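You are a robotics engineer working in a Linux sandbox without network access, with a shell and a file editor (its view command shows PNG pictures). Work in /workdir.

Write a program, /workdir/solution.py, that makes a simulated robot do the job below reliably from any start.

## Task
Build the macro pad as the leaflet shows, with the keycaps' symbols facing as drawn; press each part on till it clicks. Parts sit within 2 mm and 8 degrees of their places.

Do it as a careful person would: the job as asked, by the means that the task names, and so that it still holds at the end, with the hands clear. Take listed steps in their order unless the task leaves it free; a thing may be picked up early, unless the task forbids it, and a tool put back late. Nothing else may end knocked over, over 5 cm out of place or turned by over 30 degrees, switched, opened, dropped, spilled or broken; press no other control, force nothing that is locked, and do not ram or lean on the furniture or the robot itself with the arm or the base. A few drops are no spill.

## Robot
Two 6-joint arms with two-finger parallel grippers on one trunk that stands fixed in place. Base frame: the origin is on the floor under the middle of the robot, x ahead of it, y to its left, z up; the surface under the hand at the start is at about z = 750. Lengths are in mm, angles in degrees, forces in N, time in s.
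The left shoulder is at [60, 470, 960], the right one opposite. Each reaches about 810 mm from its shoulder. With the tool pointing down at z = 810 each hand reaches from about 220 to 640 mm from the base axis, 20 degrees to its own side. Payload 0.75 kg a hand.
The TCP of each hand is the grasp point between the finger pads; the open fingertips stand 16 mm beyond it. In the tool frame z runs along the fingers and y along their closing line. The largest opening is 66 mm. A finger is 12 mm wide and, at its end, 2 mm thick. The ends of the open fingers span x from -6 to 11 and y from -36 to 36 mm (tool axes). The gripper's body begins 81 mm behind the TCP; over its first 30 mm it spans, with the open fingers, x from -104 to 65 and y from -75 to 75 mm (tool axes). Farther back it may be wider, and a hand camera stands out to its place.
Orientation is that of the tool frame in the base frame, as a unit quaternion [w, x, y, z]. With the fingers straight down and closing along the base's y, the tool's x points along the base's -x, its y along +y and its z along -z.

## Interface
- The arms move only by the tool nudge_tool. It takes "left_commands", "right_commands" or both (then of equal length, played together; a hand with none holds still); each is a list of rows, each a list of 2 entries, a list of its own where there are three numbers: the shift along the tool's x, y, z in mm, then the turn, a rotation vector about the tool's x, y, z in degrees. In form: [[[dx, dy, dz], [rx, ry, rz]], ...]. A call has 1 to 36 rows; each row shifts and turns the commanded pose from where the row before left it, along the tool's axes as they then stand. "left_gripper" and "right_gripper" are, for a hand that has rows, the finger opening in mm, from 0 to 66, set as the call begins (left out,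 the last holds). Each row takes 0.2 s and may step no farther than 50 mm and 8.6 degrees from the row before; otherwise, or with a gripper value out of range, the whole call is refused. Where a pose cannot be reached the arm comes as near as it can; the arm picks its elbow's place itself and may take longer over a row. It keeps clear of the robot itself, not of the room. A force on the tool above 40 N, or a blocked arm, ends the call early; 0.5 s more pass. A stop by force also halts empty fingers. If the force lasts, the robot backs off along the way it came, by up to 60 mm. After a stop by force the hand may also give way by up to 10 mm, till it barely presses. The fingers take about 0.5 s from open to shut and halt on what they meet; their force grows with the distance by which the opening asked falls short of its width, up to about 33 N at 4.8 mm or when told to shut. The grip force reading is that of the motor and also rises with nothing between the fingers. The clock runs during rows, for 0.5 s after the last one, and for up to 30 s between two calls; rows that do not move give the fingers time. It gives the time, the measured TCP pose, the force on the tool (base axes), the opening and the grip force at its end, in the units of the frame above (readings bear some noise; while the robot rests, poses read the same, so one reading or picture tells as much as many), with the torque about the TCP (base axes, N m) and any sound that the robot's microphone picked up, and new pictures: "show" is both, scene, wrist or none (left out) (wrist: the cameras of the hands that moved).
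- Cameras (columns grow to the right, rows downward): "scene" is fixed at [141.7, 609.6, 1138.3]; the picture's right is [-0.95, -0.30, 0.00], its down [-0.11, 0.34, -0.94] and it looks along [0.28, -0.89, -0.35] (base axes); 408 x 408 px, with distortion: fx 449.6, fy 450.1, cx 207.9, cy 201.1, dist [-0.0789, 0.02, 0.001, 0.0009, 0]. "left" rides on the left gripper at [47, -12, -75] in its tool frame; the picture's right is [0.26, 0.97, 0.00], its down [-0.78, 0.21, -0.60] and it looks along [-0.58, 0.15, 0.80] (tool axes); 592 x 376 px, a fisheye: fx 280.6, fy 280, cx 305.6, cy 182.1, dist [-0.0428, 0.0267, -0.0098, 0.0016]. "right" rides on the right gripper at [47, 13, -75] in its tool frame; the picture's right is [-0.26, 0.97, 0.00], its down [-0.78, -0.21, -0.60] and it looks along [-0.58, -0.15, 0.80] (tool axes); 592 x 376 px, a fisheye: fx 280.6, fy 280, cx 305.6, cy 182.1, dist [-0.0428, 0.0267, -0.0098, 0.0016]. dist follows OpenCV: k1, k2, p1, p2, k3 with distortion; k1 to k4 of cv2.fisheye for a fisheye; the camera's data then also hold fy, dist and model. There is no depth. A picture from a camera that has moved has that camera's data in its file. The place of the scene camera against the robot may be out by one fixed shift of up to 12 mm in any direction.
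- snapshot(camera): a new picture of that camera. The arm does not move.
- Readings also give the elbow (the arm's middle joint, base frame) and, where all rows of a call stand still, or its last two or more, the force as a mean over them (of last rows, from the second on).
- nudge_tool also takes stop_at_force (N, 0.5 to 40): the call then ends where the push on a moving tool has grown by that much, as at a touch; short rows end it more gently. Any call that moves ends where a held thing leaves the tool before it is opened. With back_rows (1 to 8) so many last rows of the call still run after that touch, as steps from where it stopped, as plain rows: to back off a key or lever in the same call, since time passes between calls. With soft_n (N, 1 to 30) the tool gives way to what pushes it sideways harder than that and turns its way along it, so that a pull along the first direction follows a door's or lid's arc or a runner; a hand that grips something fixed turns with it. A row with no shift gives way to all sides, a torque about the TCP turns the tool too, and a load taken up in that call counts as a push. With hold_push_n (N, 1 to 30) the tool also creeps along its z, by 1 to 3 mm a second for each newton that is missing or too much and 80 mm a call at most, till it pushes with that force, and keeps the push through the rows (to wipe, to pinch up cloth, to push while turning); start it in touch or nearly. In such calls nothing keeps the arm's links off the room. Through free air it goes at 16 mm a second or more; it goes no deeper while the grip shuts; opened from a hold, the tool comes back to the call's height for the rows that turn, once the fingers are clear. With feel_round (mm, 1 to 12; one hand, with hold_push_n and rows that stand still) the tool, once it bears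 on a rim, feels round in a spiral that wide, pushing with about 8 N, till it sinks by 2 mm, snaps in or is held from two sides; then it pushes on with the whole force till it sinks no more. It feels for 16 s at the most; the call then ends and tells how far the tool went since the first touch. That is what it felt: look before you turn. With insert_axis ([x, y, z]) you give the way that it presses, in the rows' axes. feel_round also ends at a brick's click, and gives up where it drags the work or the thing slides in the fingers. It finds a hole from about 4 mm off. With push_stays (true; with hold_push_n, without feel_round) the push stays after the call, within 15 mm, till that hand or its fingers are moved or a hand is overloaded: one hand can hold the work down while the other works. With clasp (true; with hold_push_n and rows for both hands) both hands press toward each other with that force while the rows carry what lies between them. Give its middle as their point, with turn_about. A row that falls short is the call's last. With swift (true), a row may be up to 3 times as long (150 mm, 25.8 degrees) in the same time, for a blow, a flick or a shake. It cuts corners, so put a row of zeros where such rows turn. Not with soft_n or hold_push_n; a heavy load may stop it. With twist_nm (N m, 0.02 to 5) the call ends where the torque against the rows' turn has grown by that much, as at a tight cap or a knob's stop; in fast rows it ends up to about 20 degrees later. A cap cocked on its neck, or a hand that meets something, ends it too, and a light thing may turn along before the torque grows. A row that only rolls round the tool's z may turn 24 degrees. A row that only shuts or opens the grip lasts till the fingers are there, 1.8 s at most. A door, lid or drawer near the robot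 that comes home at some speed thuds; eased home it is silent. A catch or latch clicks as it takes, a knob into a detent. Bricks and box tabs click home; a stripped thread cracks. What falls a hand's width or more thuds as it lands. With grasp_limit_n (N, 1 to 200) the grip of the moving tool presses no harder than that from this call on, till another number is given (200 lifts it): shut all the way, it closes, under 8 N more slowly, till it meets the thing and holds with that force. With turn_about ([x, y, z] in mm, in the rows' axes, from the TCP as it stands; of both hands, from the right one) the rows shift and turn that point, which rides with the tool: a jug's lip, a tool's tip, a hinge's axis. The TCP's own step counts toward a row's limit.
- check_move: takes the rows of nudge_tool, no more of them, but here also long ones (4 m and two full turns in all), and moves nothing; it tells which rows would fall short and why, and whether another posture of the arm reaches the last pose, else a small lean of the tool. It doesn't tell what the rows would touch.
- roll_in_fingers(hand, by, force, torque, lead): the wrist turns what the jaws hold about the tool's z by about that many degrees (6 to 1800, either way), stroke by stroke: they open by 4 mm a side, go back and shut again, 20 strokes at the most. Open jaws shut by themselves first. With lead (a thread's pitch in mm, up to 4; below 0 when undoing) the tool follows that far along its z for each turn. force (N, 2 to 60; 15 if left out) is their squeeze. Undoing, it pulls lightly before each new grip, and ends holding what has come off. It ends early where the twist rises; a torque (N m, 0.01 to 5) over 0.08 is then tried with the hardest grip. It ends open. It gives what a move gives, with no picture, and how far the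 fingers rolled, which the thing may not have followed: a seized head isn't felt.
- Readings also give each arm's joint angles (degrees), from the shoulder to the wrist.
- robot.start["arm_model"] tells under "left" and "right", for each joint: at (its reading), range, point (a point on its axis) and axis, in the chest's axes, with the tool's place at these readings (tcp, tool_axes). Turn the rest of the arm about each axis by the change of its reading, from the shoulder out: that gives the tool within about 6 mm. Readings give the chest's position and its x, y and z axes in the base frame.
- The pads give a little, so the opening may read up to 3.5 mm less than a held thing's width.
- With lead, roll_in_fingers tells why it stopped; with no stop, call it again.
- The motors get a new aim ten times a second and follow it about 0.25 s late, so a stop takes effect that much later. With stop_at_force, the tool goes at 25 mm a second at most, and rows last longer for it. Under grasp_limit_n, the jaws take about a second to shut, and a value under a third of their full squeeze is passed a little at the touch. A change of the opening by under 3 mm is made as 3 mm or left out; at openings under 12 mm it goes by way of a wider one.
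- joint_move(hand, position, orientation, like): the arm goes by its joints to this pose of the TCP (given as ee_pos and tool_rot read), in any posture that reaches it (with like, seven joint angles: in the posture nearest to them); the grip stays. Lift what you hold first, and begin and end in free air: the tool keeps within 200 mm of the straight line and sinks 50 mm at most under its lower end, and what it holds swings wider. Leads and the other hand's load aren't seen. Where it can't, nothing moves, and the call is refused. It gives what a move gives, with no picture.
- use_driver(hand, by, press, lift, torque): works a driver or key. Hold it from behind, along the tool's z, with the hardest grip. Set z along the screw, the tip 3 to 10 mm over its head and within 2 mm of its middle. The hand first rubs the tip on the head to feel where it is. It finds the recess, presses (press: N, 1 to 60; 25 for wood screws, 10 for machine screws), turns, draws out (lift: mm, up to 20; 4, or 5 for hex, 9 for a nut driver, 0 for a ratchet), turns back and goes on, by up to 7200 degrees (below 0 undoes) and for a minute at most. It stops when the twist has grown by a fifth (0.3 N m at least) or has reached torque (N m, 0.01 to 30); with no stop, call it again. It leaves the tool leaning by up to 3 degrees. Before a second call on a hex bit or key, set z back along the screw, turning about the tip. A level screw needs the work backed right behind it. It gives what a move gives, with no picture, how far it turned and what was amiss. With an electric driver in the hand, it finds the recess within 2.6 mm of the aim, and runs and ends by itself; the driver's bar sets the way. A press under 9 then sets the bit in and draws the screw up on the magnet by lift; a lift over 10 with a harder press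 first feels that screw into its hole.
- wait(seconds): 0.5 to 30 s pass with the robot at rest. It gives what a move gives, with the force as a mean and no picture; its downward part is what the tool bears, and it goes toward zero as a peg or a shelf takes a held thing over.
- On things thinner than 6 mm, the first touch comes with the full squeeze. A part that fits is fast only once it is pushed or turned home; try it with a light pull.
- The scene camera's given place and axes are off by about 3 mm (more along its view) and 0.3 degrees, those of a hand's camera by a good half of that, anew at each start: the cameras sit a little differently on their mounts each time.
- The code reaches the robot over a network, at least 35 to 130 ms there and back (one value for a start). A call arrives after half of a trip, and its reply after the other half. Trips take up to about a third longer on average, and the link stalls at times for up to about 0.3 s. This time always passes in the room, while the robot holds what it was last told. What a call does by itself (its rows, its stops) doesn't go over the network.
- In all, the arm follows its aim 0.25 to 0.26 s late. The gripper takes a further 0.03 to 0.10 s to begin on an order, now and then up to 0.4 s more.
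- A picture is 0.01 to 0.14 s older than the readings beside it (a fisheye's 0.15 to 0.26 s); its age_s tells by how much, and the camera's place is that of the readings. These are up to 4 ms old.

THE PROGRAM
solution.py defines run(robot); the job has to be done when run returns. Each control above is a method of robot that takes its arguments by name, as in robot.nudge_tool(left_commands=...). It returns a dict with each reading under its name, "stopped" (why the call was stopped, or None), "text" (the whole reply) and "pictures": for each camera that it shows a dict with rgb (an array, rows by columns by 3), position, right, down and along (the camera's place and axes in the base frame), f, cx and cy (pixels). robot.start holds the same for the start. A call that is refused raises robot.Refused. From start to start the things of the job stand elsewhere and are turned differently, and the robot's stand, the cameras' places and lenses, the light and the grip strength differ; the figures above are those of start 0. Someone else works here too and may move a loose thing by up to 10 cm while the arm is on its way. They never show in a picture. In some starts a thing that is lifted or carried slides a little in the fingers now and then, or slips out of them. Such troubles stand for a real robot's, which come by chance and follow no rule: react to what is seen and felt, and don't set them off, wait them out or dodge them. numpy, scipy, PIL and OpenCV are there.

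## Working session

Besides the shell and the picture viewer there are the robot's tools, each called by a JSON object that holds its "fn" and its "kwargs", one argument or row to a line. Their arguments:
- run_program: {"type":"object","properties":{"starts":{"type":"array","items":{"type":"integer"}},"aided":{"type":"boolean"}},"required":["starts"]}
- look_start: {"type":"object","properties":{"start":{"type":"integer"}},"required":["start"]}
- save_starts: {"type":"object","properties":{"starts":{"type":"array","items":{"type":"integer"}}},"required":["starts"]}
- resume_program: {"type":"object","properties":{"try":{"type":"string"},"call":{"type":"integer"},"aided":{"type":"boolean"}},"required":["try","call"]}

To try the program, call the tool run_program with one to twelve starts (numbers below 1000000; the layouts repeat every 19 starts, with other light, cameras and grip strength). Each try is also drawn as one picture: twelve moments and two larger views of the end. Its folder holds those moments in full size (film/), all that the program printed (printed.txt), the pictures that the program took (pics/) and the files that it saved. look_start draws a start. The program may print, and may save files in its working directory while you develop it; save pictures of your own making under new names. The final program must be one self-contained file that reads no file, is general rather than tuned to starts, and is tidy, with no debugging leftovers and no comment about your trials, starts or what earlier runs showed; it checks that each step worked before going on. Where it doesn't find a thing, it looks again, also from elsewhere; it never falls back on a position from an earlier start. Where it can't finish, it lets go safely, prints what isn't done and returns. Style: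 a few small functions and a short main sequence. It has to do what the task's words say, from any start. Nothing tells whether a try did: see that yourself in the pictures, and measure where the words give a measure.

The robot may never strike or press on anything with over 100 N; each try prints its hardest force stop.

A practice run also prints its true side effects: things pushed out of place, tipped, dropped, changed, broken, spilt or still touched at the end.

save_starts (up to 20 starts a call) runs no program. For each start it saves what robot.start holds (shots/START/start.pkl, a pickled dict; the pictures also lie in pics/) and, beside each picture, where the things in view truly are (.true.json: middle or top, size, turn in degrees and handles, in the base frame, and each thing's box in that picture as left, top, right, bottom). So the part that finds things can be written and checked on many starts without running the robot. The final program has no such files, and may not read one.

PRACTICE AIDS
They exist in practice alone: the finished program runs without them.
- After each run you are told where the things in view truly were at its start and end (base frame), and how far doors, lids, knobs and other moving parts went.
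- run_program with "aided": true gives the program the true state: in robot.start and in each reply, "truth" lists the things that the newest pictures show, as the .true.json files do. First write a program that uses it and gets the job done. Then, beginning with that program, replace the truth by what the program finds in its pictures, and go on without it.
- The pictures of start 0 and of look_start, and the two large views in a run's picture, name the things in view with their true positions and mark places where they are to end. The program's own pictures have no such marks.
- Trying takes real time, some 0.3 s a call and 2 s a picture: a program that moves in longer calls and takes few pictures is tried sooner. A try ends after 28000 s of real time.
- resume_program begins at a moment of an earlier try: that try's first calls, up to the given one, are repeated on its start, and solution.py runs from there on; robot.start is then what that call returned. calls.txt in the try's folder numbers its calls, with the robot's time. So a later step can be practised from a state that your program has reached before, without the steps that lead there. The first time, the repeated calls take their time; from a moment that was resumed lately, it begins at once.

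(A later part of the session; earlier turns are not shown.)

```bash
cd /workdir && sed -n 800,1130p main.py
```

```text
    if 'out of reach' in reply['text']:
        for hand in plans:
            hand.relax()
        if not touching:
            raise Trouble('a pose was out of reach')
    if reply['stopped'] and not touching:
        raise Trouble(f'a move was stopped ({reply["stopped"]})')
    return reply


# ---------------------------------------------------------------------------------- the kit

# Where a hand looks for the pad (x, y to its own side), and then, from the pad, for the rest.
PAD_VIEWS = [(400, 160), (450, 40), (340, 40), (450, 280), (300, 280)]
PART_VIEWS = [[(-10, 60), (-60, 160), (25, 160)], [(25, 220), (-60, 220), (-100, 40), (70, 60), (-20, 120)]]


class Kit:
    """Where the board, the pad and the parts are, and what is done."""

    def __init__(self, robot):
        self.hands = [Hand(robot, 'right'), Hand(robot, 'left')]
        self.pad, self.board = Thing(PAD, pose((TABLE + 8 + PAD_HEIGHT) * UP)), None
        self.loose, self.fitted, self.steps = [], [], list(STEPS)
        self.slid = np.zeros(3)     # how far the hands have moved the board
        self.stands = None          # the parts that lay ready on stands, in the pad's frame
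        self.known = []             # the loose parts that should still lie as they were measured
        self.tried = []             # the tool poses of earlier grasps

    @property
    def floor(self):
        return self.pad.place[2] - PAD_HEIGHT

    @property
    def built(self):
        return [self.pad] + self.fitted

    @property
    def things(self):
        return self.built + self.loose + ([self.board] if self.board else [])

    def seat(self, kind, spot):
        return self.pad.at @ pose([*spot, kind.seat])

    def needed(self):
        """The kinds of the parts that should still lie about."""
        kinds = [kind for kind, _ in self.steps]
        return kinds[1:] if any(hand.load for hand in self.hands) else kinds

    def missing(self):
        kinds = self.needed()
        for part in self.loose:
            kinds.remove(part.kind)
        return kinds

    def crowding(self, tool, opening, but=None):
        """By how much a hand in this pose would come too near to anything."""
        points = hand_points(opening)
        margin, points = 1.2 + norm(points - TIP, axis=1) / 35, apply(tool, points)
        x, _, z = apply(inv(self.board.at), points + self.slid).T
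        table, leaflet = z + 8, 125 + z / 2 - x
        room = np.min([table, leaflet] + [t.clearance(points) for t in self.things if t is not but], axis=0)
        return max((margin - room).max(), 0)

    def make_way(self, hand):
        for other in self.hands:
            if other is not hand:
                other.park(self.floor)

    def visit(self, hand, tool, opening=None):
        """Takes one hand to a pose over the board, with the other one out of its way."""
        self.make_way(hand)
        hand.travel(tool, self.floor, None if hand.load else opening)

    def look_from(self, hand, place):
        """A picture from this place, or from as near to it as the arm reaches."""
        self.visit(hand, hand.drawn_in(pose([max(place[0], 270), *place[1:]], hand.slant()), EASY), 55)
        return hand.photograph()

    def search(self, view, kind, near):
        others = [t for t in self.loose + self.fitted if t in self.loose or t.kind is kind]
        return Search(view, kind, near.middle, self.board, self.pad, [t for t in others if t is not near])

    def register(self, hand, view, things, turn, rise=3, wide=()):
        """Corrects the hand's pose by these things in its picture, if they match."""
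        frame = pose(apply(hand.true(), 30 * UP))
        match, move = view.fit(things, view.blockers, frame, [4, 4, rise] + [turn] * 3, guesses(*wide))
        if match > FAIR:
            hand.correct(view, inv(move))
        return match > FAIR

    def orient(self, hand):
        """A picture by which a hand in a new posture finds where it truly is."""
        view = hand.photograph()
        self.register(hand, view, self.built + self.loose, 1.5, wide=6 * np.eye(6)[:2])
        return view

    def measure(self, view, group):
        """The match and the move that bring a group of things onto the picture."""
        first = group[0]
        covers = view.blockers + [t for t in self.things if t not in group]
        ray = first.middle - view.at[:3, 3]
        rise = 1 if first.kind in (PAD, SWITCH) else .01
        if first.kind in KNOBS or first in self.loose and norm(ray[:2]) > -ray[2] / 2:
            rise = 4
        if tilt_of(first.at) > 15:
            at = self.search(view, first.kind, first).slide(first.at, 10)[1]
            starts = [gap(at, first.at), np.zeros(6)]
            return view.fit(group, covers, pose(first.middle), (3, 3, rise, 2, 2, 4), starts)
        starts = guesses(*3 * np.eye(6)[:2])
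        if first.kind in [SWITCH] + KEYCAPS + KNOBS:
            starts = [view.colour_offset(first, self.board)]
        return view.fit(group, covers, first.at, (3, 3, rise, .01, .01, 6), starts)

    def look(self, hand, group):
        """Measures where a group of things lies against the hand, if it is about where it was."""
        view, first = hand.photograph(), group[0]
        high = hand.true()[2, 3] > self.floor + 65
        if first is self.board:
            self.register(hand, view, self.things, 3)
        else:   # one small part tells too little about the height
            self.register(hand, view, self.built + self.loose, .6, 1 if first is self.pad or high else .01)
        match, move = self.measure(view, group)
        if match < (FAIR if first is self.pad or high and first.kind is not DISPLAY else POOR):
            raise Trouble(f'the {first.kind.name} is not where it was')
        if match > FAIR:
            seen = apply(move, first.middle)
            way = seen - view.at[:3, 3]
            glare = first.kind in KNOBS and norm(way[:2]) < -way[2] / 2     # it changes a knob's size
            level = pose((way / way[2] if glare else UP) * (first.middle - seen)[2])
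            if not glare:
                hand.correct(view, level)
            carry(group, level @ move)
        return view

    def survey(self):
        """Finds the pad, the board and all parts that are still to be fitted."""
        pad = self.pad.at
        self.board, self.loose = None, []
        for hand in self.hands:
            hand.tracks = []
        self.find_pad()
        views = self.look_round()
        self.square_up(views)
        if self.stands is None:
            self.stands = moved([t for t in self.loose if t.kind in (SWITCH, DISPLAY)], inv(self.pad.at))
        else:
            known = self.known + moved(self.known, self.pad.at @ inv(pad))
            self.loose = [t for t in self.loose if any(self.same(t, k) for k in known)]
        self.known = list(self.loose)
        for kind in self.missing():
            self.hunt(kind, views)

    def look_round(self):
        """Finds the board and the upright parts on it, and gives the pictures."""
        views, sightings, sure = [], [], False
        for places in PART_VIEWS:
            for hand, (x, y) in itertools.product(self.hands, places):
                first = not hand.tracks
                if first or places is PART_VIEWS[0] or not sure:
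                    view = self.look_from(hand, apply(self.pad.at, [x, y * hand.way, 115]))
                    if self.anchor(hand, view) if first else self.register(hand, view, self.things, 1.5):
                        views.append(view)
                        sightings += self.sight(view)
                        sure = self.choose(sightings)
        if not self.board or not all(hand.tracks for hand in self.hands):
            raise Trouble('the board was not found')
        return views

    def squared(self, part):
        """Of the poses in which the part is the same, the one that is turned least against the pad."""
        turn = yaw_of(inv(self.pad.at) @ part.at)
        return part.at @ upright(0, (wrapped(turn, part.kind.symmetry) if part.kind.symmetry else 0) - turn)

    def same(self, a, b):
        return a.kind is b.kind and (np.abs(gap(self.squared(a), self.squared(b))) < [6, 6, 6, 12, 12, 12]).all()

    def hunt(self, kind, views):
        """Finds a part that has fallen or been moved: first where its colours show, then from above."""
        found = []
        for place in self.suspects(kind, views):
            if len(found) < 5 and all(f[0] < .75 and norm((place - f[2])[:2]) > 14 for f in found):
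                found.append((*self.inspect(kind, place), place))
        if found:
            self.accept(*max(found, key=lambda f: f[0])[:2])

    def suspects(self, kind, views):
        """The places where such a part seems to lie, the likeliest first."""
        searches = [self.search(view, kind, Thing(kind, view.at)) for view in views]
        rough = [search.poses(place, self.floors(place))[0]
                 for search in searches for place in search.spots(self.board, self.pad)[:4]]
        rough = [self.weigh(score, Thing(kind, at)) for score, at in rough]
        return [part.middle for score, part in sorted(rough, key=lambda r: -r[0]) if score > 0]

    def weigh(self, score, part):
        """A find beside the board counts for less, and for nothing if the part is as dark as the table."""
        return score * (1 if self.board.aside(part.middle) < 0 else .7 * (part.kind is not DISPLAY)), part

    def floors(self, place):
        """The heights on which something near this place may lie."""
        tops = [(self.floor - 8, -99)] + [(t.place[2] + t.kind.top, t.aside(place)) for t in [self.board] + self.built]
        lowest = max(z for z, aside in tops if aside < -8)
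        return {round(z, 1) for z, aside in tops if aside < 8 and z >= lowest}

    def inspect(self, kind, place):
        """Looks from above at how a part lies near this place. Gives a score and the part."""
        hand = min(self.hands, key=lambda h: h.stretch(pose(place, h.slant())) + 1000 * bool(h.load))
        self.visit(hand, hand.drawn_in(pose([max(place[0], 270), *place[1:]], hand.slant()), EASY), 55)
        search = self.search(self.orient(hand), kind, Thing(kind, pose(place)))
        return self.weigh(*search.locate(place, self.floors(place)))

    def accept(self, score, part):
        if score > .45:
            self.loose.append(part)
            self.known.append(part)

    def pad_in(self, view):
        places = [t.at for t in view.candidates(PAD, self.floor)[:10]]
        return view.best_of(self.built, places, [], (10, 10, 10, 4, 4, 6), GOOD)

    def find_pad(self):
        for (x, y), hand in itertools.product(PAD_VIEWS, self.hands):
            at = self.pad_in(self.look_from(hand, [x, y * hand.way, TABLE + 215]))
            if at is not None:
                return carry(self.built, upright([*at[:2, 3], self.pad.place[2]], yaw_of(at)) @ inv(self.pad.at))
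        raise Trouble('the pad was not found')

    def anchor(self, hand, view):
        """Ties a hand whose error is not known yet to the pad, if that is in the picture."""
        at = self.pad_in(view)
        if at is not None:
            hand.correct(view, self.pad.at @ inv(at))
        return at is not None

    def find_board(self, view):
        """A rail alone leaves open where along it the board lies, so several places are tried."""
        rough = [t for t in view.candidates(BOARD, self.floor)
                 if (np.abs(apply(inv(t.at), self.pad.place)[:2]) < [130, 200]).all()]
        places = [t.at @ pose([x, 0, 0]) for t in rough[:3] for x in range(-60, 61, 20)]
        at = view.best_of(rough[:1], places, self.built, (10, 10, .01, .01, .01, 4), .92)
        return None if at is None else Thing(BOARD, at)

    def sight(self, view):
        """All in this picture that may be a part, each with its match."""
        self.board = self.board or self.find_board(view)
        sightings = []
        for kind in dict.fromkeys(self.needed() if self.board else ()):
            for part in list(filter(self.on_mat, view.candidates(kind, self.floor, self.board)))[:30]:
                match, move = view.align([part], view.blockers + self.built, part.at, LEVEL, least=30)
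                carry([part], move)
                if match > FAIR and view.shows(apply(part.at, kind.shape.solid), view.blockers).mean() > .9:
                    sightings.append((match, part))
        return sightings

    def choose(self, sightings):
        """Takes the best sightings for the parts, and tells whether all are found beyond doubt."""
        self.loose, worst = [], 0
        for match, part in sorted(sightings, key=lambda s: -s[0]):
            if part.kind in self.missing() and all(norm(t.place - part.place) > 13 for t in self.loose):
                self.loose.append(part)
                worst = match
        return self.board and not self.missing() and (worst > .72 or not self.loose)

    def on_mat(self, part):
        on_board, on_pad = (np.abs(apply(inv(t.at), part.place)[:2]) for t in (self.board, self.pad))
        return (on_board < [115, 238]).all() and (on_pad > [62, 80]).any()

    def square_up(self, views):
        """Turns and shifts all that was found so that, on the whole, the hands are where they read."""
        true, read = np.array([t for hand in self.hands for t in hand.tracks])[..., :3, 3].swapaxes(0, 1)
        a, b = ((p - p.mean(0)) @ [1, 1j, 0] for p in (true, read))
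        move = upright(read.mean(0), np.angle(np.vdot(a, b), deg=True)) @ pose(-true.mean(0))
        carry(self.things + views + [b for view in views for b in view.blockers], move)
        for hand in self.hands:
            hand.tracks = [(move @ true, read) for true, read in hand.tracks]
            hand.error = gap(*hand.tracks[-1])


# ----------------------------------------------------------------------------------- the job

@dataclass(eq=False)
class Grasp:
    """A way to take a part."""
    hand: Hand
    part: Thing
    at: np.ndarray          # the part's pose, out of those in which it is the same
    tool: np.ndarray
    opening: float
    cost: float
    lean: np.ndarray = None     # the tool's axes at the seat; None if the part is only to be turned
    then: tuple = ()            # where the tool goes next


def tool_for(kind, at, lean):
    """The tool's pose that holds a part at this pose, with the lower corner of the tips just past its middle."""
    past = lean[:, 0] * [1, 1, 0]
    return at @ pose(kind.grip * UP + past / norm(past) - lean @ TIP, lean)


def fitting_grasps(kit, part, spot):
    """The ways to take the part so that it can be fitted."""
    kind = part.kind
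    for hand in kit.hands:
        for lean, yaw in itertools.product(hand.leans(kind), range(0, 360, kind.symmetry or 30)):
            at = kit.squared(part) @ upright(0, yaw)
            take, put = (tool_for(kind, M, lean) for M in (at, kit.seat(kind, spot)))
            if abs(take[2, 1]) < .26 and tilt_of(take) > 135 and max(map(hand.stretch, (take, put))) < FARTHEST:
                cost = max(map(hand.effort, (take, put))) + norm(gap(take, put)[3:]) / 2
                for play in (11, 7.5):
                    if kit.crowding(take, kind.width + play, part) < .5:
                        yield Grasp(hand, part, at, take, kind.width + play, cost - play, lean, (put,))
                        break


def turning_grasps(kit, part):
    """The ways to take the part anyhow. The best let the hand set it down the most upright."""
    kind, R = part.kind, part.at[:3, :3]
    lowest = apply(part.at, kind.corners)[:, 2].min()
    turn = wrapped(yaw_of(inv(part.at) @ kit.pad.at), kind.symmetry or 1)
    for hand, swing, tilt in itertools.product(kit.hands, range(0, 360, 15), (-42, -25, 0, 30)):
        axes = rot((swing + yaw_of(R[:, 1:])) * UP) @ hand.slant(tilt)
        tool = pose(part.middle - axes @ (BLADE[:2].mean(0) - 3 * UP), axes)
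        tool = shifted(tool, max(lowest + 1.7 - apply(tool, BLADE[:2])[:, 2].min(), 0) * UP)
        across = np.abs(axes[:, 1] @ R)
        skew = np.degrees(np.arccos(min(across[:2].max() if kind.symmetry else norm(across[:2]), 1)))
        left = min(off_rest(kind, hand.slant(t) @ axes.T @ R) for t in PUT_TILTS)
        cost = hand.effort(tool) + left + 2 * skew + abs(tilt) / 6 + abs(hand.roll(tool) + turn / 2) / 10
        width = np.ptp(kind.shape.solid @ R.T @ axes[:, 1])
        for play in (9, 5) if hand.stretch(tool) < FARTHEST and width < 55 else ():
            crowding = 30 * kit.crowding(tool, width + play, part) + 4 * kit.crowding(tool, width + play + 8, part)
            yield Grasp(hand, part, part.at, tool, width + play, cost + crowding - 2 * play)
```

```bash
cd /workdir && sed -n 1130,1470p main.py; cat dev.py drop.py ed.py
```

```text
            yield Grasp(hand, part, part.at, tool, width + play, cost + crowding - 2 * play)


def off_rest(kind, axes):
    return abs(tilt_of(axes) - kind.tilts[0])


def best_grasp(kit, grasps):
    """The cheapest grasp that the arm can reach. One that was tried before counts as dearer."""
    def cost(grasp):
        return grasp.cost + 40 * sum(distance(grasp.tool, tool) < 20 for tool in kit.tried)

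    for grasp in sorted(grasps, key=cost)[:12]:
        kit.make_way(grasp.hand)
        if grasp.hand.reaches([grasp.tool, *grasp.then], kit.floor):
            return grasp


def pairs(kit):
    """The steps that are left, each with a loose part for it. Fallen parts come first."""
    parts = sorted(kit.loose, key=lambda part: (tilt_of(part.at) < 15 and kit.pad.aside(part.place) > 0,
                                                -norm(part.place - kit.pad.place)))
    for kind, spot in kit.steps:
        part = next((p for p in parts if p.kind is kind), None)
        if part:
            parts.remove(part)
            yield part, spot


def least_stretch(kit, part, spot, shifts):
    """How far an arm has to stretch for a part and its seat, for each of these shifts of the board."""
    free, crowded = [], []
    for hand in kit.hands:
        for lean in hand.leans(part.kind):
            take, put = (tool_for(part.kind, at, lean)
                         for at in (pose(part.place, kit.pad.at[:3, :3]), kit.seat(part.kind, spot)))
            palm = apply(take, PALM)
            near = (kit.pad.aside(palm[palm[:, 2] < kit.pad.place[2] + 26]) < 0).any()
            (crowded if near else free).append(np.maximum(hand.stretch(take, shifts), hand.stretch(put, shifts)))
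    return np.min(free or crowded, axis=0)


def bring_within_reach(kit):
    """Slides the board no farther than it takes for the arms to reach every part and its seat."""
    shifts = np.vstack([[0, 0], np.mgrid[-70:-9:5, -90:91:5].reshape(2, -1).T - kit.slid[:2]])
    worst = np.max([least_stretch(kit, part, spot, shifts) for part, spot in pairs(kit)], axis=0)
    best = np.argmin(norm(shifts, axis=1) + 10 * (worst - EASY).clip(0))
    if worst[0] > max(worst[best], EASY) + 7:
        slide_board(kit, np.r_[shifts[best], 0])


def straddle_rail(kit, hand):
    """Brings the open fingers round a free stretch of the rail on the hand's side."""
    def room(spot):
        return min([norm(t.place - spot[:3, 3]) - t.kind.shape.radius for t in kit.loose] + [40])

    spot = max((kit.board.at @ pose([x, RAIL_Y * hand.way, 5]) for x in range(-70, 11, 5)), key=room)
    tool = spot @ pose(-DOWN @ TIP, DOWN)
    hand.travel(tool, kit.floor, RAIL_WIDTH + 16)
    kit.look(hand, [kit.board])
    hand.go(shifted(tool, 15 * UP), stride=10)
    hand.settle(TIP, spot[:3, 3], (1, 3, 1.5))


def drag(hands, by):
    """Moves the hands level and together, though they trail their aims. Gives how far they came."""
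    def done():
        return ([hand.read()[:3, 3] for hand in hands] - starts) * [1, 1, 0]

    starts = np.array([hand.read()[:3, 3] for hand in hands])
    # An arm that pushes outward would also bear down, and jam the board on the table.
    play({hand: [hand.beside(4 * (hand.outward() @ by) / norm(by) * UP)] * 2 for hand in hands})
    for _ in range(5):
        count = int(norm(by - done(), axis=1).max() / 4 + .5)
        if count:
            play({hand: [shifted(hand.aim, way * (k + 1) / count) for k in range(count)]
                  for hand, way in zip(hands, by - done())})
    play({hand: [hand.beside(0)] * 2 for hand in hands})
    return done().mean(0)


def slide_board(kit, by):
    """Takes the board by both rails and slides it over the table."""
    try:
        for hand in kit.hands:
            straddle_rail(kit, hand)
        play({hand: [hand.aim] * 3 for hand in kit.hands}, 0, grasp_limit_n=FIRM)
        if any(abs(hand.reading('opening') - RAIL_WIDTH) > 4 for hand in kit.hands):
            raise Trouble('a rail of the board was missed')
        done = drag(kit.hands, by)
        carry(kit.things, pose(done))
        kit.slid += done
    finally:
        play({hand: [hand.aim] * 3 for hand in kit.hands}, RAIL_WIDTH + 16)
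        for hand in kit.hands:
            hand.rise(kit.floor + CLEAR)


def close_in(kit, hand, part, hold, tolerance):
    """Brings the open fingers round the part, so that it has this pose in the tool frame."""
    hand.go(shifted(part.at @ inv(hold), 14 * UP), stride=10)
    for _ in range(4):
        kit.look(hand, [part])
        goal = apply(part.at @ inv(hold), TIP)
        if hand.within(goal - apply(hand.true(), TIP), 1.3 * tolerance):
            break
        hand.settle(TIP, goal, tolerance)


def pick(kit, grasp):
    """Takes a part, and checks by the opening that it sits right between the fingers."""
    hand, part, kind = grasp.hand, grasp.part, grasp.part.kind
    part.at, hold = grasp.at, inv(grasp.tool) @ grasp.at
    kit.known = [t for t in kit.known if t is not part]
    kit.tried.append(grasp.tool)
    kit.visit(hand, grasp.tool, grasp.opening)
    if grasp.lean is not None and norm(gap(grasp.tool, grasp.then[0])[3:]) < 20:
        kit.look(hand, [part])
    else:
        kit.orient(hand)
        hand.go(shifted(grasp.tool, 32 * UP), stride=10)
        kit.look(hand, [part])
    for _ in range(3):
        close_in(kit, hand, part, hold, np.array([1, 1.5, 1] if grasp.lean is None else [.35, 1, .8]))
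        hand.hold = inv(hand.true()) @ part.at
        hand.hold[1, 3] -= apply(hand.hold, kind.grip * UP)[1]
        hand.grip(0, GENTLE)
        wider = hand.reading('opening') - kind.width
        if hand.reading('opening') > 8 if grasp.lean is None else abs(wider) < .8:
            kit.loose.remove(part)
            hand.load, hand.lean, hand.clicked = part, grasp.lean, False
            return hand
        hand.grip(grasp.opening)
        hold = hold @ pose(-np.sign(wider) * UP)
    raise Trouble(f'the {kind.name} was not gripped')


def bring_over(kit, hand, at, hover, group):
    """Brings the held part just over that pose, looking at the things of the group on the way."""
    def tool(height):
        askew = np.degrees(np.cross(hand.lean @ hand.hold[:3, 2], UP)) + [SAG * hand.way, 0, 0]
        axes = at()[:3, :3] @ rot(askew * max(1 - 2 / (norm(askew) + 1e-9), 0)) @ hand.lean
        return pose(at()[:3, 3] + (height + 2) * UP - axes @ apply(hand.hold, 2 * UP), axes)

    def look():
        if hand.check_hold(kit.look(hand, group)) < FAIR:
            raise Trouble(f'the {hand.load.kind.name} does not lie right in the fingers')

    kit.visit(hand, tool(0))
    look()
    hand.go(tool(hover + 10), stride=10)
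    for _ in range(4):
        look()
        foot = apply(hand.hold, 2 * UP)
        goal, tolerance = apply(tool(hover), foot), np.array([.5, .5, 1.2])
        if hand.within(goal - apply(hand.true(), foot), 1.5 * tolerance):
            break
        hand.settle(foot, goal, tolerance)


def off_seat(kit, hand, spot):
    """Where the held part is from its seat."""
    return apply(inv(kit.seat(hand.load.kind, spot)) @ hand.true() @ hand.hold, 2 * UP) - 2 * UP


def engaged(kit, hand, spot):
    """Whether the held part is seen to be in its hole or on its pin."""
    if hand.check_hold(kit.look(hand, kit.built)) < FAIR:
        return False
    *aside, height = off_seat(kit, hand, spot)
    return norm(aside) < 2 and height < hand.load.kind.hover - 3.5 and tilt_of(hand.true() @ hand.hold) < 8


def let_go(hand):
    hand.load = None
    hand.grip(min(hand.reading('opening') + 11, 66))


def press_top(kit, hand, spot):
    """Lets go of the part on its seat, and presses on its top with the shut fingers."""
    def top(over):
        return apply(kit.seat(kind, spot), (height + kind.top + over) * UP)

    kind, height = hand.load.kind, max(off_seat(kit, hand, spot)[2], 1)
    let_go(hand)
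    for _ in range(3):
        if not hand.clicked:
            hand.rise(top(10)[2] - (hand.true()[:3, :3] @ TIP)[2])
            hand.grip(0)
            kit.look(hand, kit.built)
            hand.settle(TIP, top(1), (1, 1, 1))
            hand.press()


def press_home(kit, hand, spot):
    """Sets the held part on its seat, presses it on till it clicks, and lets go of it."""
    kind = hand.load.kind
    bring_over(kit, hand, lambda: kit.seat(kind, spot), kind.hover, kit.built)
    hand.feel_in()
    if not hand.clicked and engaged(kit, hand, spot):
        hand.press()
        if not hand.clicked and kind not in KEYCAPS and engaged(kit, hand, spot):
            press_top(kit, hand, spot)
    if not hand.clicked:
        raise Trouble(f'the {kind.name} did not click')
    kit.fitted.append(Thing(kind, kit.seat(kind, spot)))
    kit.steps.pop(0)
    if hand.load:
        let_go(hand)
    hand.rise(kit.floor + CLEAR - 10)


def free_places(kit, kind):
    """Places on the mat with room round them, from which a hand can take a part to its seat, with their costs."""
    places = apply(kit.board.at, np.mgrid[-70:71:14, -200:201:16, 0:1].reshape(3, -1).T)
    room = np.min([t.aside(places) for t in kit.built + kit.loose + moved(kit.stands, kit.pad.at)], axis=0)
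    seat = kit.seat(*kit.steps[0])
    stretch = np.min([norm(places[:, :2] - hand.shoulder, axis=1).clip(hand.stretch(tool_for(kind, seat, hand.slant())))
                      for hand in kit.hands], axis=0)
    costs = 3 * (32 - room).clip(0) + (stretch - 540).clip(0) + (290 - places[:, 0]).clip(0)
    return zip(costs, places)


def resting_tools(kit, hand):
    """The tool poses that set the held part down, the best first: upright, turned right and clear of all else."""
    kind, options = hand.load.kind, []
    tilts = sorted(PUT_TILTS, key=lambda tilt: off_rest(kind, hand.slant(tilt) @ hand.hold[:3, :3]))[:2]
    places = sorted(free_places(kit, kind), key=lambda p: p[0] + norm(p[1] - hand.true()[:3, 3]) / 10)[:12]
    stands = [t for t in moved(kit.stands, kit.pad.at) if t.kind is kind is DISPLAY]
    for tilt, swing in itertools.product(tilts, range(-180, 180, 15)):
        axes = kit.pad.at[:3, :3] @ hand.slant(tilt, swing) @ hand.hold[:3, :3]
        turn = abs(wrapped(yaw_of(axes) - yaw_of(kit.pad.at), kind.symmetry or 1))
        if kind is SWITCH:  # it comes to lie aslant, and is best taken if it leans toward the robot
            turn = abs(wrapped(yaw_of(-axes[:, 2:]) - 20 * hand.way)) / 4
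        cost = off_rest(kind, axes) + turn * (tilt_of(axes) < 50) + abs(swing) / 10
        for extra, place in [(0, stands[0].place)] if stands and tilt_of(axes) < 50 else places:
            tool = resting(kind, axes, place, kit.floor) @ inv(hand.hold)
            options.append((cost + extra + hand.effort(tool), tool))
    options = sorted(options, key=lambda option: option[0])[:150]
    opening = hand.reading('opening') + 11
    return [tool for _, tool in sorted(options, key=lambda o: o[0] + 30 * kit.crowding(o[1], opening))]


def set_down(kit, hand):
    """Sets the held part down where it can be taken better, and looks at how it has come to lie."""
    kind, tools = hand.load.kind, resting_tools(kit, hand)
    kit.make_way(hand)
    tool = next((tool for tool in tools[:40:2] if hand.reaches([tool], kit.floor)), tools[0])
    kit.visit(hand, tool)
    kit.orient(hand)
    hand.go(shifted(tool, 14 * UP), stride=10)
    view = hand.photograph()
    kit.register(hand, view, kit.built + kit.loose, .6, 1)
    hand.check_hold(view)
    lowest = min(apply(hand.hold, kind.corners), key=lambda corner: apply(hand.true(), corner)[2])
    hand.settle(lowest, np.r_[apply(tool, lowest)[:2], kit.floor - .5], (2, 2, .8))
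    let_go(hand)
    kit.accept(*kit.inspect(kind, apply(tool @ hand.hold, kind.shape.middle)))


def take_next(kit):
    """Takes the next part so that it can be fitted, turning it over first if it lies wrong. Gives the hand."""
    kind = kit.steps[0][0]
    for _ in range(5):
        if not any(part.kind is kind for part in kit.loose):
            raise Trouble(f'the {kind.name} was not found')
        bring_within_reach(kit)
        part, spot = next(pairs(kit))
        grasp = best_grasp(kit, fitting_grasps(kit, part, spot)) or best_grasp(kit, turning_grasps(kit, part))
        if not grasp:
            raise Trouble(f'the {kind.name} is out of reach')
        hand = pick(kit, grasp)
        if hand.lean is not None:
            return hand
        set_down(kit, hand)
    raise Trouble(f'the {kind.name} could not be turned right')


def do_step(kit):
    hand = next((hand for hand in kit.hands if hand.load), None) or take_next(kit)
    press_home(kit, hand, kit.steps[0][1])


def recover(kit, failures):
    """Finds everything anew, unless a held part is yet to be tried again. One that keeps failing is set down."""
    for hand in kit.hands:
        if hand.load:
            hand.grip(0, GENTLE)
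            if hand.reading('opening') < 7:
                hand.load = None
        elif hand.reading('finger_force') > 4:
            let_go(hand)
        hand.rise(kit.floor + CLEAR - 10)
    if failures % 2 == 0 or not kit.board or not any(hand.load for hand in kit.hands):
        kit.survey()
    for hand in kit.hands:
        if hand.load and (failures % 3 == 0 or hand.lean is None):
            set_down(kit, hand)


def persist(kit, action, tries):
    """Does the action, looking round anew after each mishap. Tells whether it got done."""
    for failures in range(tries):
        try:
            if failures:
                recover(kit, failures)
            action(kit)
            return True
        except (Trouble, kit.hands[0].robot.Refused) as trouble:
            print('Trouble:', trouble)
    return False


def slide_back(kit):
    if norm(kit.slid) > 15:
        slide_board(kit, -kit.slid - [4, 0, 0])


def clear_hands(kit):
    for hand in kit.hands:
        if hand.load:
            set_down(kit, hand)
        hand.park(kit.floor)


def run(robot):
    kit = Kit(robot)
    if persist(kit, Kit.survey, 2):
        while kit.steps and persist(kit, do_step, 9):
            pass
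        persist(kit, clear_hands, 2)
        persist(kit, slide_back, 3)
    persist(kit, clear_hands, 2)
    left = ', '.join(kind.name for kind, _ in kit.steps)
    print(f'Not fitted: {left}.' if left else 'The macro pad is built.')


# ================================================================= DEV APPENDIX
import pickle as _pk, time as _tm, os as _os, builtins as _bi, random as _rd, traceback as _tb
np.set_printoptions(suppress=True, precision=2, linewidth=220)
cv2.setNumThreads(1)
_LOG = []; _F = []
def print(*a):
    if not _F: _F.append(open('dev.txt', 'w'))
    _bi.print(*a, file=_F[0], flush=True)
    if str(a[0]).startswith(('Trouble', 'Not fitted', 'The macro')): _bi.print(*a, f'(step {len(_S["kit"].fitted)})')
def _near(reply, p, name=None):
    T = [t for t in reply.get('truth') or [] if name is None or name in t['name']]
    if not T: return ''
    t = min(T, key=lambda t: norm(np.array(t['centre']) - p))
    return f"{t['name']} {t['centre']} yaw {t['yaw']} tilt {t['tilt']}"
def _wrap(owner, name, after=None, before=None):
    f = getattr(owner, name) if not isinstance(owner, dict) else owner[name]
    def g(*a, **k):
        if before: before(*a, **k)
        r = f(*a, **k)
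        if after: after(r, *a, **k)
        return r
    if isinstance(owner, dict): owner[name] = g
    else: setattr(owner, name, g)
_S = dict(fit=0, shifts=0, calls=0)
def _fit(r, *a, **k): _S['fit'] = r[0]; _S.setdefault('fits', []).append(round(float(r[0]), 2))
_wrap(View, 'fit', _fit)
def _photo(v, h):
    v.hand = h; _S['fits'] = []
    pic = dict(h.reply['pictures'][h.side]); pic['rgb'] = cv2.imencode('.png', pic['rgb'])[1]
    _LOG.append(dict(h=h.side, n=_S['calls'], pic=pic, read=h.read(), error=h.error.copy(), mount=h.mount, opening=h.reading('opening'),
                     load=h.load and h.load.kind.name, hold=None if h.hold is None else h.hold.copy(), clock=h.reply['clock'], truth=h.reply.get('truth'),
                     things=[(t.kind.name, t.at.copy()) for t in _S['kit'].things], fitted=len(_S['kit'].fitted)))
_wrap(Hand, 'photograph', _photo)
_wrap(Kit, '__init__', lambda r, k, robot: _S.update(kit=k))
_wrap(Hand, 'calibrate', lambda r, h, p: print('  mount', h.side, round(h.mount_match, 2)))
_look0 = Kit.look
def _look(kit, h, group):
    try: return _look0(kit, h, group)
    finally:
        _LOG[-1]['after'] = dict(error=h.error.copy(), things=[(t.kind.name, t.at.copy()) for t in kit.things])
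        print(f'  look#{len(_LOG)-1} c{_S["calls"]} t={h.reply["clock"]:.0f}', _S['fits'], 'err', h.error.round(1), group[0].kind.name, group[0].place.round(1), round(yaw_of(group[0].at), 1), 'tip', (apply(h.true(), TIP) - group[0].place).round(1) if not h.load else '')
Kit.look = _look
def _rel(h): return gap(inv(_S['kit'].seat(*_S['kit'].steps[0])) @ h.true() @ h.hold @ pose(2 * UP)).round(1) - [0, 0, 2, 0, 0, 0]
def _hold(q, h, v):
    _LOG[-1]['hold2'] = h.hold.copy(); P = h.true() @ h.hold
    print('     hold', round(q, 2), _rel(h), 'tip', apply(inv(h.hold), TIP).round(1), 'open', h.reading('opening'), 'tool', gap(h.true(), _S['kit'].pad.at @ pose(axes=h.lean))[3:].round(1) if h.lean is not None else '', _near(h.reply, P[:3, 3] + 8 * UP))
_wrap(Hand, 'check_hold', _hold)
_wrap(Hand, 'shift', lambda *a, **k: _S.update(shifts=_S['shifts'] + 1))
_wrap(Hand, 'settle', lambda r, h, p, g, t: print('     settle', _S['shifts'], (g - apply(h.true(), p)).round(2), 'lag', gap(h.aim, h.read())[:3].round(1)), lambda *a: _S.update(shifts=0))
def _sight(r, k, v):
    _LOG[-1]['after'] = dict(error=v.hand.error.copy(), things=[(t.kind.name, t.at.copy()) for t in k.things])
    print(f'  sight#{len(_LOG)-1} c{_S["calls"]}', v.hand.side, _S['fits'], 'board', k.board is not None, 'seen', len(r), 'missing before', len(k.missing()), v.hand.error.round(1))
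_wrap(Kit, 'sight', _sight)
def _survey(r, k):
    print('SURVEY', [(t.kind.name[:7], *t.place[:2].round().astype(int).tolist(), round(yaw_of(t.at))) for t in [k.pad, k.board] + k.loose], 'floor', round(k.floor, 1), [h.error.round(1) for h in k.hands], 'MISSING', [x.name for x in k.missing()])
_wrap(Kit, 'survey', _survey)
_play0 = play
def play(plans, opening=None, **k):
    _S['calls'] += 1; h = list(plans)[0]; t0 = h.reply['clock']
    reply = _play0(plans, opening, **k)
    for l in reply['text'].split('\n'):
        if not l.startswith(('left_', 'right_', 'clock', 'chest', 'left joints', 'right joints', 'stops so far')) and l.strip() and '.png' not in l: print('   TEXT', l[:200])
    if ('hold_push_n' in k or 'stop_at_force' in k) and h.load:
        print('  PUSH', f'c{_S["calls"]}', h.load.kind.name, round(k['stop_at_force']) if 'stop_at_force' in k else 'feel', _rel(h), h.reading('contact_force'), h.reading('opening'), 'dt', round(reply['clock'] - t0, 1), 'clicked', h.clicked)
    elif 'stop_at_force' in k: print('  TOP', f'c{_S["calls"]}', round(k['stop_at_force']), (apply(h.true(), TIP) - apply(_S['kit'].seat(*_S['kit'].steps[0]), _S['kit'].steps[0][0].top * UP)).round(1), h.reading('contact_force'), 'clicked', h.clicked)
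    if len(plans) > 1: print('  BOTH', [(h.reading('ee_pos'), h.reading('contact_force'), h.reading('opening')) for h in plans])
    return reply
_grip0 = Hand.grip
def _grip(h, opening, force=FIRM):
    z = h.read()[:3, 3]
    _grip0(h, opening, force)
    if opening == 0 and h.reading('opening') > 1 and not h.load: print('  GRIP', h.side, h.reading('opening'), h.reading('finger_force'), 'moved', (h.read()[:3, 3] - z).round(1), 'tip', apply(inv(h.hold), TIP).round(2), _near(h.reply, (h.true() @ h.hold)[:3, 3] + 8 * UP))
    elif opening == 0 and h.load: print('  SQUEEZE', h.reading('opening'), h.reading('finger_force'))
Hand.grip = _grip
def _relax(r, h):
    _S['calls'] += 1; print('  RELAX', gap(h.read(), h.aim).round(1), h.reading('contact_force'), h.reply['stopped'])
_wrap(Hand, 'relax', _relax)
def _d(h, T): return f"{h.side} tilt {np.degrees(np.arcsin(T[2, 0])):.0f} stretch {h.stretch(T):.0f} roll {h.roll(T):.0f} at {T[:3, 3].round()}"
def _p(t): return f"{t.kind.name} {t.middle.round(1)} tilt {tilt_of(t.at):.0f} yaw {yaw_of(t.at):.0f}"
def _before_pick(kit, g):
    print('=====', len(kit.fitted), _p(g.part), f'c{_S["calls"]}', 'FIT' if g.lean is not None else 'TURN', _d(g.hand, g.tool), 'open', round(g.opening), 'cost', round(g.cost), 'crowd', round(kit.crowding(g.tool, g.opening, g.part), 1))
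_wrap(globals(), 'pick', None, _before_pick)
_wrap(globals(), 'set_down', None, lambda kit, h: print('SET DOWN', f'c{_S["calls"]}'))
_wrap(globals(), 'resting_tools', lambda r, kit, h: print('   put', _d(h, r[0]), _p(Thing(h.load.kind, r[0] @ h.hold))))
_wrap(globals(), 'recover', None, lambda kit, n: print('RECOVER', n, f'c{_S["calls"]}'))
_wrap(Hand, 'reaches', lambda r, h, T, f: r or print('   unreachable', _d(h, T[0])))
def _inspect(r, k, kind, place):
    h = [h for h in k.hands if h.side == _LOG[-1]['h']][0]
    _LOG[-1]['after'] = dict(error=h.error.copy(), things=[(t.kind.name, t.at.copy()) for t in k.things + [r[1]]]); _LOG[-1]['place'] = place
    print(f'  INSPECT#{len(_LOG)-1} c{_S["calls"]} t={h.reply["clock"]:.0f}', _S['fits'], np.round(place), 'score', round(r[0], 2), _p(r[1]), '|', _near(h.reply, r[1].middle))
_wrap(Kit, 'inspect', _inspect)
def _orient(v, k, h):
    _LOG[-1]['after'] = dict(error=h.error.copy(), things=[(t.kind.name, t.at.copy()) for t in k.things])
    print(f'  orient#{len(_LOG)-1} c{_S["calls"]}', _S['fits'], 'err', h.error.round(1), 'roll', round(h.roll(h.read())), h.reading('joint angles')[-1])
_wrap(Kit, 'orient', _orient)
_wrap(Kit, 'hunt', None, lambda k, kind, views: print('HUNT', kind.name))
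_wrap(globals(), 'slide_board', lambda r, kit, by: print('SLID', kit.slid), lambda kit, by: print('SLIDE', by))
def _start(): return int(_os.getcwd().split('start')[-1])
def _setup(): pass
_run = run
def run(robot):
    t = _tm.process_time(); _setup()
    try: _run(robot)
    except Exception: print(_tb.format_exc()); raise
    finally:
        _pk.dump(_LOG, open('log.pkl', 'wb')); print('cpu', round(_tm.process_time() - t))
# ---- recovery practice: parts are let fall on purpose
_LIMIT = 650
def _setup():
    rd = _S['rd'] = _rd.Random(_start()); k = _start() // 1000 % 10; S = list(STEPS); h = rd.randrange(8)
    sw = lambda i: [s for s in S if s[0] is SWITCH and s[1] == HOLES[i]][0]
    first = {1: [sw(h), sw((h + 3) % 8)], 2: [sw(h), S[8 + h]], 3: [S[17]], 4: [S[18]], 5: [S[16]]}[k]
    STEPS[:] = first + [s for s in S if not any(s is f for f in first)]
    _S['n'] = len(first); _S['drops'] = {1: [0, 1], 2: [1]}.get(k, [0])
    print('PLAN', [(s[0].name, s[1]) for s in first])
_over0 = bring_over
def bring_over(kit, hand, at, hover, group):
    if len(kit.fitted) in _S['drops']:
        _S['drops'].remove(len(kit.fitted)); rd = _S['rd']
        T = hand.true(); place = T[:3, 3] + rd.uniform(0, .7) * (at()[:3, 3] - T[:3, 3]); place[2] = kit.floor + rd.uniform(50, CLEAR)
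        hand.rise(kit.floor + 45); hand.go(pose(place, hand.true()[:3, :3])); print('DROP', place.round()); hand.grip(45)
        raise Trouble('dropped on purpose')
    _over0(kit, hand, at, hover, group)
class _Stop(BaseException): pass
_play1 = play
def play(plans, opening=None, **k):
    if max(h.reply['clock'] for h in _S['kit'].hands) > _LIMIT: raise _Stop
    return _play1(plans, opening, **k)
def _run(robot):
    kit = Kit(robot)
    try:
        persist(kit, Kit.survey, 2)
        while len(kit.fitted) < _S['n'] and persist(kit, do_step, 9): pass
    except _Stop: pass
    print('Not fitted:', _S['n'] - len(kit.fitted))
class Ed:
    def __init__(s,f='main.py'): s.f=f;s.t=open(f).read()
    def rep(s,a,b):
        assert s.t.count(a)==1,(s.t.count(a),a);s.t=s.t.replace(a,b)
    def between(s,a,b,new):
        assert s.t.count(a)==1,(s.t.count(a),a);i=s.t.index(a);j=s.t.index(b,i+1);s.t=s.t[:i]+new+s.t[j:]
    def save(s): open(s.f,'w').write(s.t);compile(s.t,s.f,'exec')
```

```bash
cd /workdir && cp main.py main_v7.py && cat t66.py t69.py t61.py t68.py; cat lg.py | head -70
```

```text
from t65 import *
ims=[]
for r,L,b,i,l in cases(sys.argv[1],sys.argv[2:]):
    o=L[i];v,W,X=view(o);kind=KINDS[o['load']];spot=STEPS[o['fitted']][1];seat=W[0].at@pose([*spot,kind.seat]);out=[]
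    for h in (0,3,6,9,12):
        part=Thing(kind,shifted(seat,h*UP))
        m,move=v.align([part],v.blockers[:4]+W[1:1+o['fitted']],pose(part.place),(.7,.7,3,1,1,2))
        out.append((round(m,2),gap(move@part.at,seat).round(1),move@part.at))
    m,g,at=max(out,key=lambda x:x[0]);T=[t for t in o['truth'] or [] if kind.name[:5] in t['name'] and ('knob' in t['name'])==('knob' in kind.name)]
    print(r[9:],i,kind.name[:6],m,g[:5],'tip',apply(inv(at)@X,TIP).round(1),'F',l.split('] [')[1].split(']')[0],[(t['centre'],t['tilt']) for t in T][:1] if 'knob' in kind.name else '',[x[0] for x in out])
    ims.append(text(draw(v,[Thing(kind,at)],v.blockers[:4],apply(X,[3,0,10]),70,2),f'{r[9:]} #{i} {m} h {g[2]}'))
sheet(ims,6)
import re,sys,glob,numpy as np
np.set_printoptions(suppress=True,precision=1,linewidth=200)
def nums(s): return np.array([float(x) for x in re.findall(r'-?\d+\.?\d*',s)])
R={}
for f in sorted(glob.glob(f'runs/{sys.argv[1]}_*/dev.txt')):
    L=open(f).read().split('\n')
    for i,l in enumerate(L):
        if l.startswith('  PUSH') and ' feel ' in l:
            name=l.split(' feel')[0].split()[-1];w=1 if [x for x in L[:i] if x.startswith('  GRIP')][-1].split()[1]=='left' else -1
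            pre=nums([x for x in L[:i] if x.startswith('     hold')][-1].split('[')[1].split(']')[0]);post=nums(l.split('[')[1].split(']')[0])
            lag=nums([x for x in L[:i] if x.startswith('     settle')][-1].split('lag')[1])
            went=[x for x in L[i-4:i] if 'went since' in x]
            if not went: continue
            went=nums(went[0].split(':')[1]);touch=post[:3]-went
            R.setdefault(name,[]).append(np.r_[(touch-pre[:3])[:2]*[1,w],touch[2],lag*[1,w,1],'True' in l,nums(l.split('dt')[1])[0],touch[:2]*[1,w],int(f.split('start')[1].split('/')[0])])
for n,r in R.items():
    r=np.array(r);print(n,len(r),'drift mean',r[:,:3].mean(0),'sd',r[:,:3].std(0),'lag',r[:,3:6].mean(0),r[:,3:6].std(0))
    for k in (0,1):
        A=np.c_[r[:,3:6],np.ones(len(r))];c=np.linalg.lstsq(A,r[:,k],rcond=None)[0];print('   fit',k,c.round(2).tolist(),(r[:,k]-A@c).std().round(2))
    d=np.hypot(*r[:,8:10].T)
    for lo,hi in [(0,.7),(.7,1.4),(1.4,2.1),(2.1,3),(3,99)]:
        s=(d>=lo)&(d<hi);print('   off',lo,hi,s.sum(),'clicked',int(r[s,6].sum()),'dt',r[s,7].mean().round(1) if s.any() else '',end=';')
    print()
r=np.array(R['switch']);print(r[r[:,6]==0])
# one line per insertion
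import re,sys,glob
def nums(s): return [float(x) for x in re.findall(r'-?\d+\.?\d*',s)]
for run in sys.argv[1:]:
  for f in sorted(glob.glob(f'runs/{run}_*/dev.txt')):
    L=open(f).read().split('\n');side='?'
    for i,l in enumerate(L):
        if l.startswith('  GRIP'): side=l.split()[1][0]
        if l.startswith('  PUSH') and ' feel ' in l:
            name=l.split(' feel')[0].split(None,2)[2]
            h=[x for x in L[:i] if x.startswith('     hold')][-1];pre=nums(h.split('[')[1].split(']')[0]);tip=nums(h.split('tip')[1].split(']')[0])
            post=nums(l.split('[')[1].split(']')[0]);dt=nums(l.split('dt')[1])[0]
            j=i+1
            while j<len(L) and not L[j].startswith(('=====','Trouble','Not fit','The macro','SLIDE')): j+=1
            blk=L[i:j];how='feel' if 'True' in l else 'press%d'%sum(x.startswith('  PUSH') for x in blk[1:]) if any('PUSH' in x and 'True' in x for x in blk) else 'top' if any('TOP' in x and 'True' in x for x in blk) else 'FAIL'
            w=1 if side=='l' else -1
            print(f.split('/')[1][:3],f.split('start')[1].split('/')[0].ljust(5),side,name[:6].ljust(6),f'off {pre[0]:4.1f} {pre[1]*w:4.1f} tilt {pre[3]*w:5.1f} {pre[4]:4.1f} {pre[5]:4.1f} tip {tip[1]*w:4.1f} {tip[2]:4.1f} -> {post[0]:4.1f} {post[1]*w:4.1f} {post[2]:4.1f} tilt {post[3]*w:5.1f} {post[4]:4.1f} dt {dt:2.0f}',how)
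import re,sys,glob
run,name=sys.argv[1:3]
for f in sorted(glob.glob(f'runs/{run}_*/dev.txt')):
    L=open(f).read().split('\n')
    if len(sys.argv)>3 and f.split('start')[1].split('/')[0] not in sys.argv[3:]: continue
    for i,l in enumerate(L):
        if l.startswith('  PUSH') and ' feel ' in l and name in l and 'False' in l:
            print('--',f[9:16],[x for x in L[:i] if x.startswith('  GRIP')][-1].split()[1])
            j=max(k for k in range(i) if L[k].startswith('     hold'))
            k=i+1
            while not L[k].startswith(('=====','Trouble','Not fit','The macro','SLIDE')): k+=1
            for x in L[j:k+1]:
                if re.match(r'\s*(hold|PUSH|TOP|TEXT|Trouble)',x):
                    x=re.sub(r' (key switch|[a-z]* keycap) \[.*','',x);x=re.sub(r'; the commanded pose.*','',x);x=re.sub(r'\s+',' ',x)
                    x=x.replace('TEXT the left tool went since the first touch','went').replace('TEXT the right tool went since the first touch','went').replace('TEXT stopped in row','stop').replace('clicked ','')
                    if 'push on the tool' in x or 'has grown' in x: continue
                    print(x[:120])
from dv import *
import sys
def load(run): return pickle.load(open(f'runs/{run}/log.pkl','rb'))
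def pic(o): p=dict(o['pic']);p['rgb']=cv2.imdecode(p['rgb'],1) if p['rgb'].ndim<3 else p['rgb'];return p
def view(o,after=True):
    a=o.get('after') if after and o.get('after') else o
    X=nudged(o['read'],a['error']);B=fingers(X,o['opening'])
    W=[Thing(KINDS[n],at) for n,at in a['things']]
    if o['load']: B.append(Thing(KINDS[o['load']],X@o.get('hold2',o['hold']),1.5))
    return View(pic(o),X@o['mount'],B),W,X
def raw(v,centre,size,sc): return draw(v,[],[],centre,size,sc)
if __name__=='__main__':
    L=load(sys.argv[1]);mode=sys.argv[2];ims=[]
    for i in map(int,sys.argv[3:]):
        v,W,X=view(L[i]);held=v.blockers[4:]
        if mode=='full': ims.append(text(draw(v,W+held,v.blockers[:4],sc=1.2),str(i)))
        elif mode=='raw': ims.append(text(draw(v,[],[],sc=1.2),str(i)))
        elif mode=='tip': ims.append(text(draw(v,W+held,v.blockers[:4],apply(X,[3,0,16]),55,3),str(i)))
        elif mode=='tipraw': ims.append(text(draw(v,[],[],apply(X,[3,0,16]),55,3),str(i)))
    sheet(ims,min(len(ims),2 if mode in('full','raw') else 4))
```

```bash
cd /workdir && python t68.py 038 knob 57 60 2>&1 | cut -c1-210 | head -90
```

```text
-- start57 right
 hold 0.9 [ 0.1 -0.5 13.6 -6.8 4.8 -0.8] tip [1.3 3.5 2.6] open 19.2 tool [-0.2 -0.3 -0.5]
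 went: [-2.9, 3.4, -14.0]
 stop 3 (right hand): it sank and bears again, or is held from two sides
 PUSH c943 small knob feel [-1.6 7. -2.6 -3.8 4.4 -0.7] [-2.6, -1.3, 3.4] 16.3 dt 10.1 False
 hold 0.63 [ -1.2 3.1 -1.2 -30.2 1.3 -1. ] tip [1.1 6.7 4.5] open 16.3 tool [ 2.8 -0.6 -0.5]
Trouble: the small knob did not click
-- start57 right
 hold 0.63 [ 0.3 -0.7 14.8 -5.9 3.2 -2.3] tip [1.7 6.8 4.1] open 16.6 tool [28. -2.7 -0.1]
 went: [-4.6, 3.2, -12.8]
 stop 3 (right hand): it sank and bears again, or is held from two sides
 PUSH c959 small knob feel [ -2.9 0.2 -2.8 -11.8 3.5 -0.4] [-0.4, -0.2, 0.7] 14.4 dt 8.8 False
 hold 0.22 [ -3.3 0.6 -2.4 -11.6 3.4 -0.5] tip [1.7 6.8 4.1] open 14.4 tool [22.3 -1.9 1.9]
Trouble: the small knob did not click
-- start57 right
 hold 0.81 [ 0.4 -0.3 13.5 0.3 -1. -1.8] tip [-0.2 0.2 2.9] open 19.2 tool [-4.3 -0.2 -0.4]
 went: [1.2, 3.4, -14.4]
 stop 3 (right hand): it sank and bears again, or is held from two sides
 PUSH c1091 small knob feel [ 2.6 5.7 -2.8 2. -2. -1.7] [-2.6, -2.1, 4.0] 17.5 dt 4.4 False
 hold 0.49 [ 2.7 5.3 -3. 1.8 -2. -1.8] tip [-0.2 0.2 2.9] open 17.5 tool [-2.9 -1.2 -0.4]
Trouble: the small knob did not click
-- start60 right
 hold 0.94 [-0.2 0.3 13.2 -0.8 1.7 -1.8] tip [0.4 1. 6.5] open 29.4 tool [-3.9 2.1 0.1]
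 went: [-0.7, 3.9, -15.1]
 stop 3 (right hand): it sank and bears again, or is held from two sides
 PUSH c875 large knob feel [-0.7 4.3 -7.6 0.5 1.3 -0.8] [-2.6, -2.4, 4.7] 27.1 dt 3.6 False
 hold 0.47 [-0.9 4.9 -6.9 0.6 1.1 -1. ] tip [0.4 1. 6.5] open 27.1 tool [-2.4 1.5 0.9]
Trouble: the large knob did not click
-- start60 right
 hold 1.0 [-0.6 -0.1 13.5 2. 0.4 0.5] tip [ 0.2 -0.9 8.2] open 28.7 tool [ 0.2 0.7 -0. ]
 went: [1.1, 5.9, -17.9]
 stop 3 (right hand): it sank and bears again, or is held from two sides
 PUSH c979 large knob feel [ 2.7 8.8 -10.1 4.5 -1.4 2.2] [0.0, -1.1, 3.5] 26.7 dt 4.8 False
 hold 0.4 [ 3.3 10.2 -8.8 5.1 -1.9 1.9] tip [ 0.2 -0.9 8.2] open 26.7 tool [ 3.2 -1.6 1.4]
Trouble: the large knob did not click
-- start60 right
 hold 1.0 [-0.2 0.5 14. -7.3 8.4 -0.1] tip [1.2 1.2 7.9] open 29.0 tool [-3.4 1.6 0.3]
 went: [-1.1, 9.6, -17.0]
 stop 3 (right hand): it sank and bears again, or is held from two sides
 PUSH c1186 large knob feel [-0.1 12.6 -8.7 -5.3 7.6 0.6] [-2.0, -0.5, 1.8] 25.7 dt 4.4 False
 hold 0.29 [ 0.1 13.5 -8.3 -5.4 7.7 0.7] tip [1.2 1.2 7.9] open 25.7 tool [-1.5 0.9 1. ]
Trouble: the large knob did not click
```

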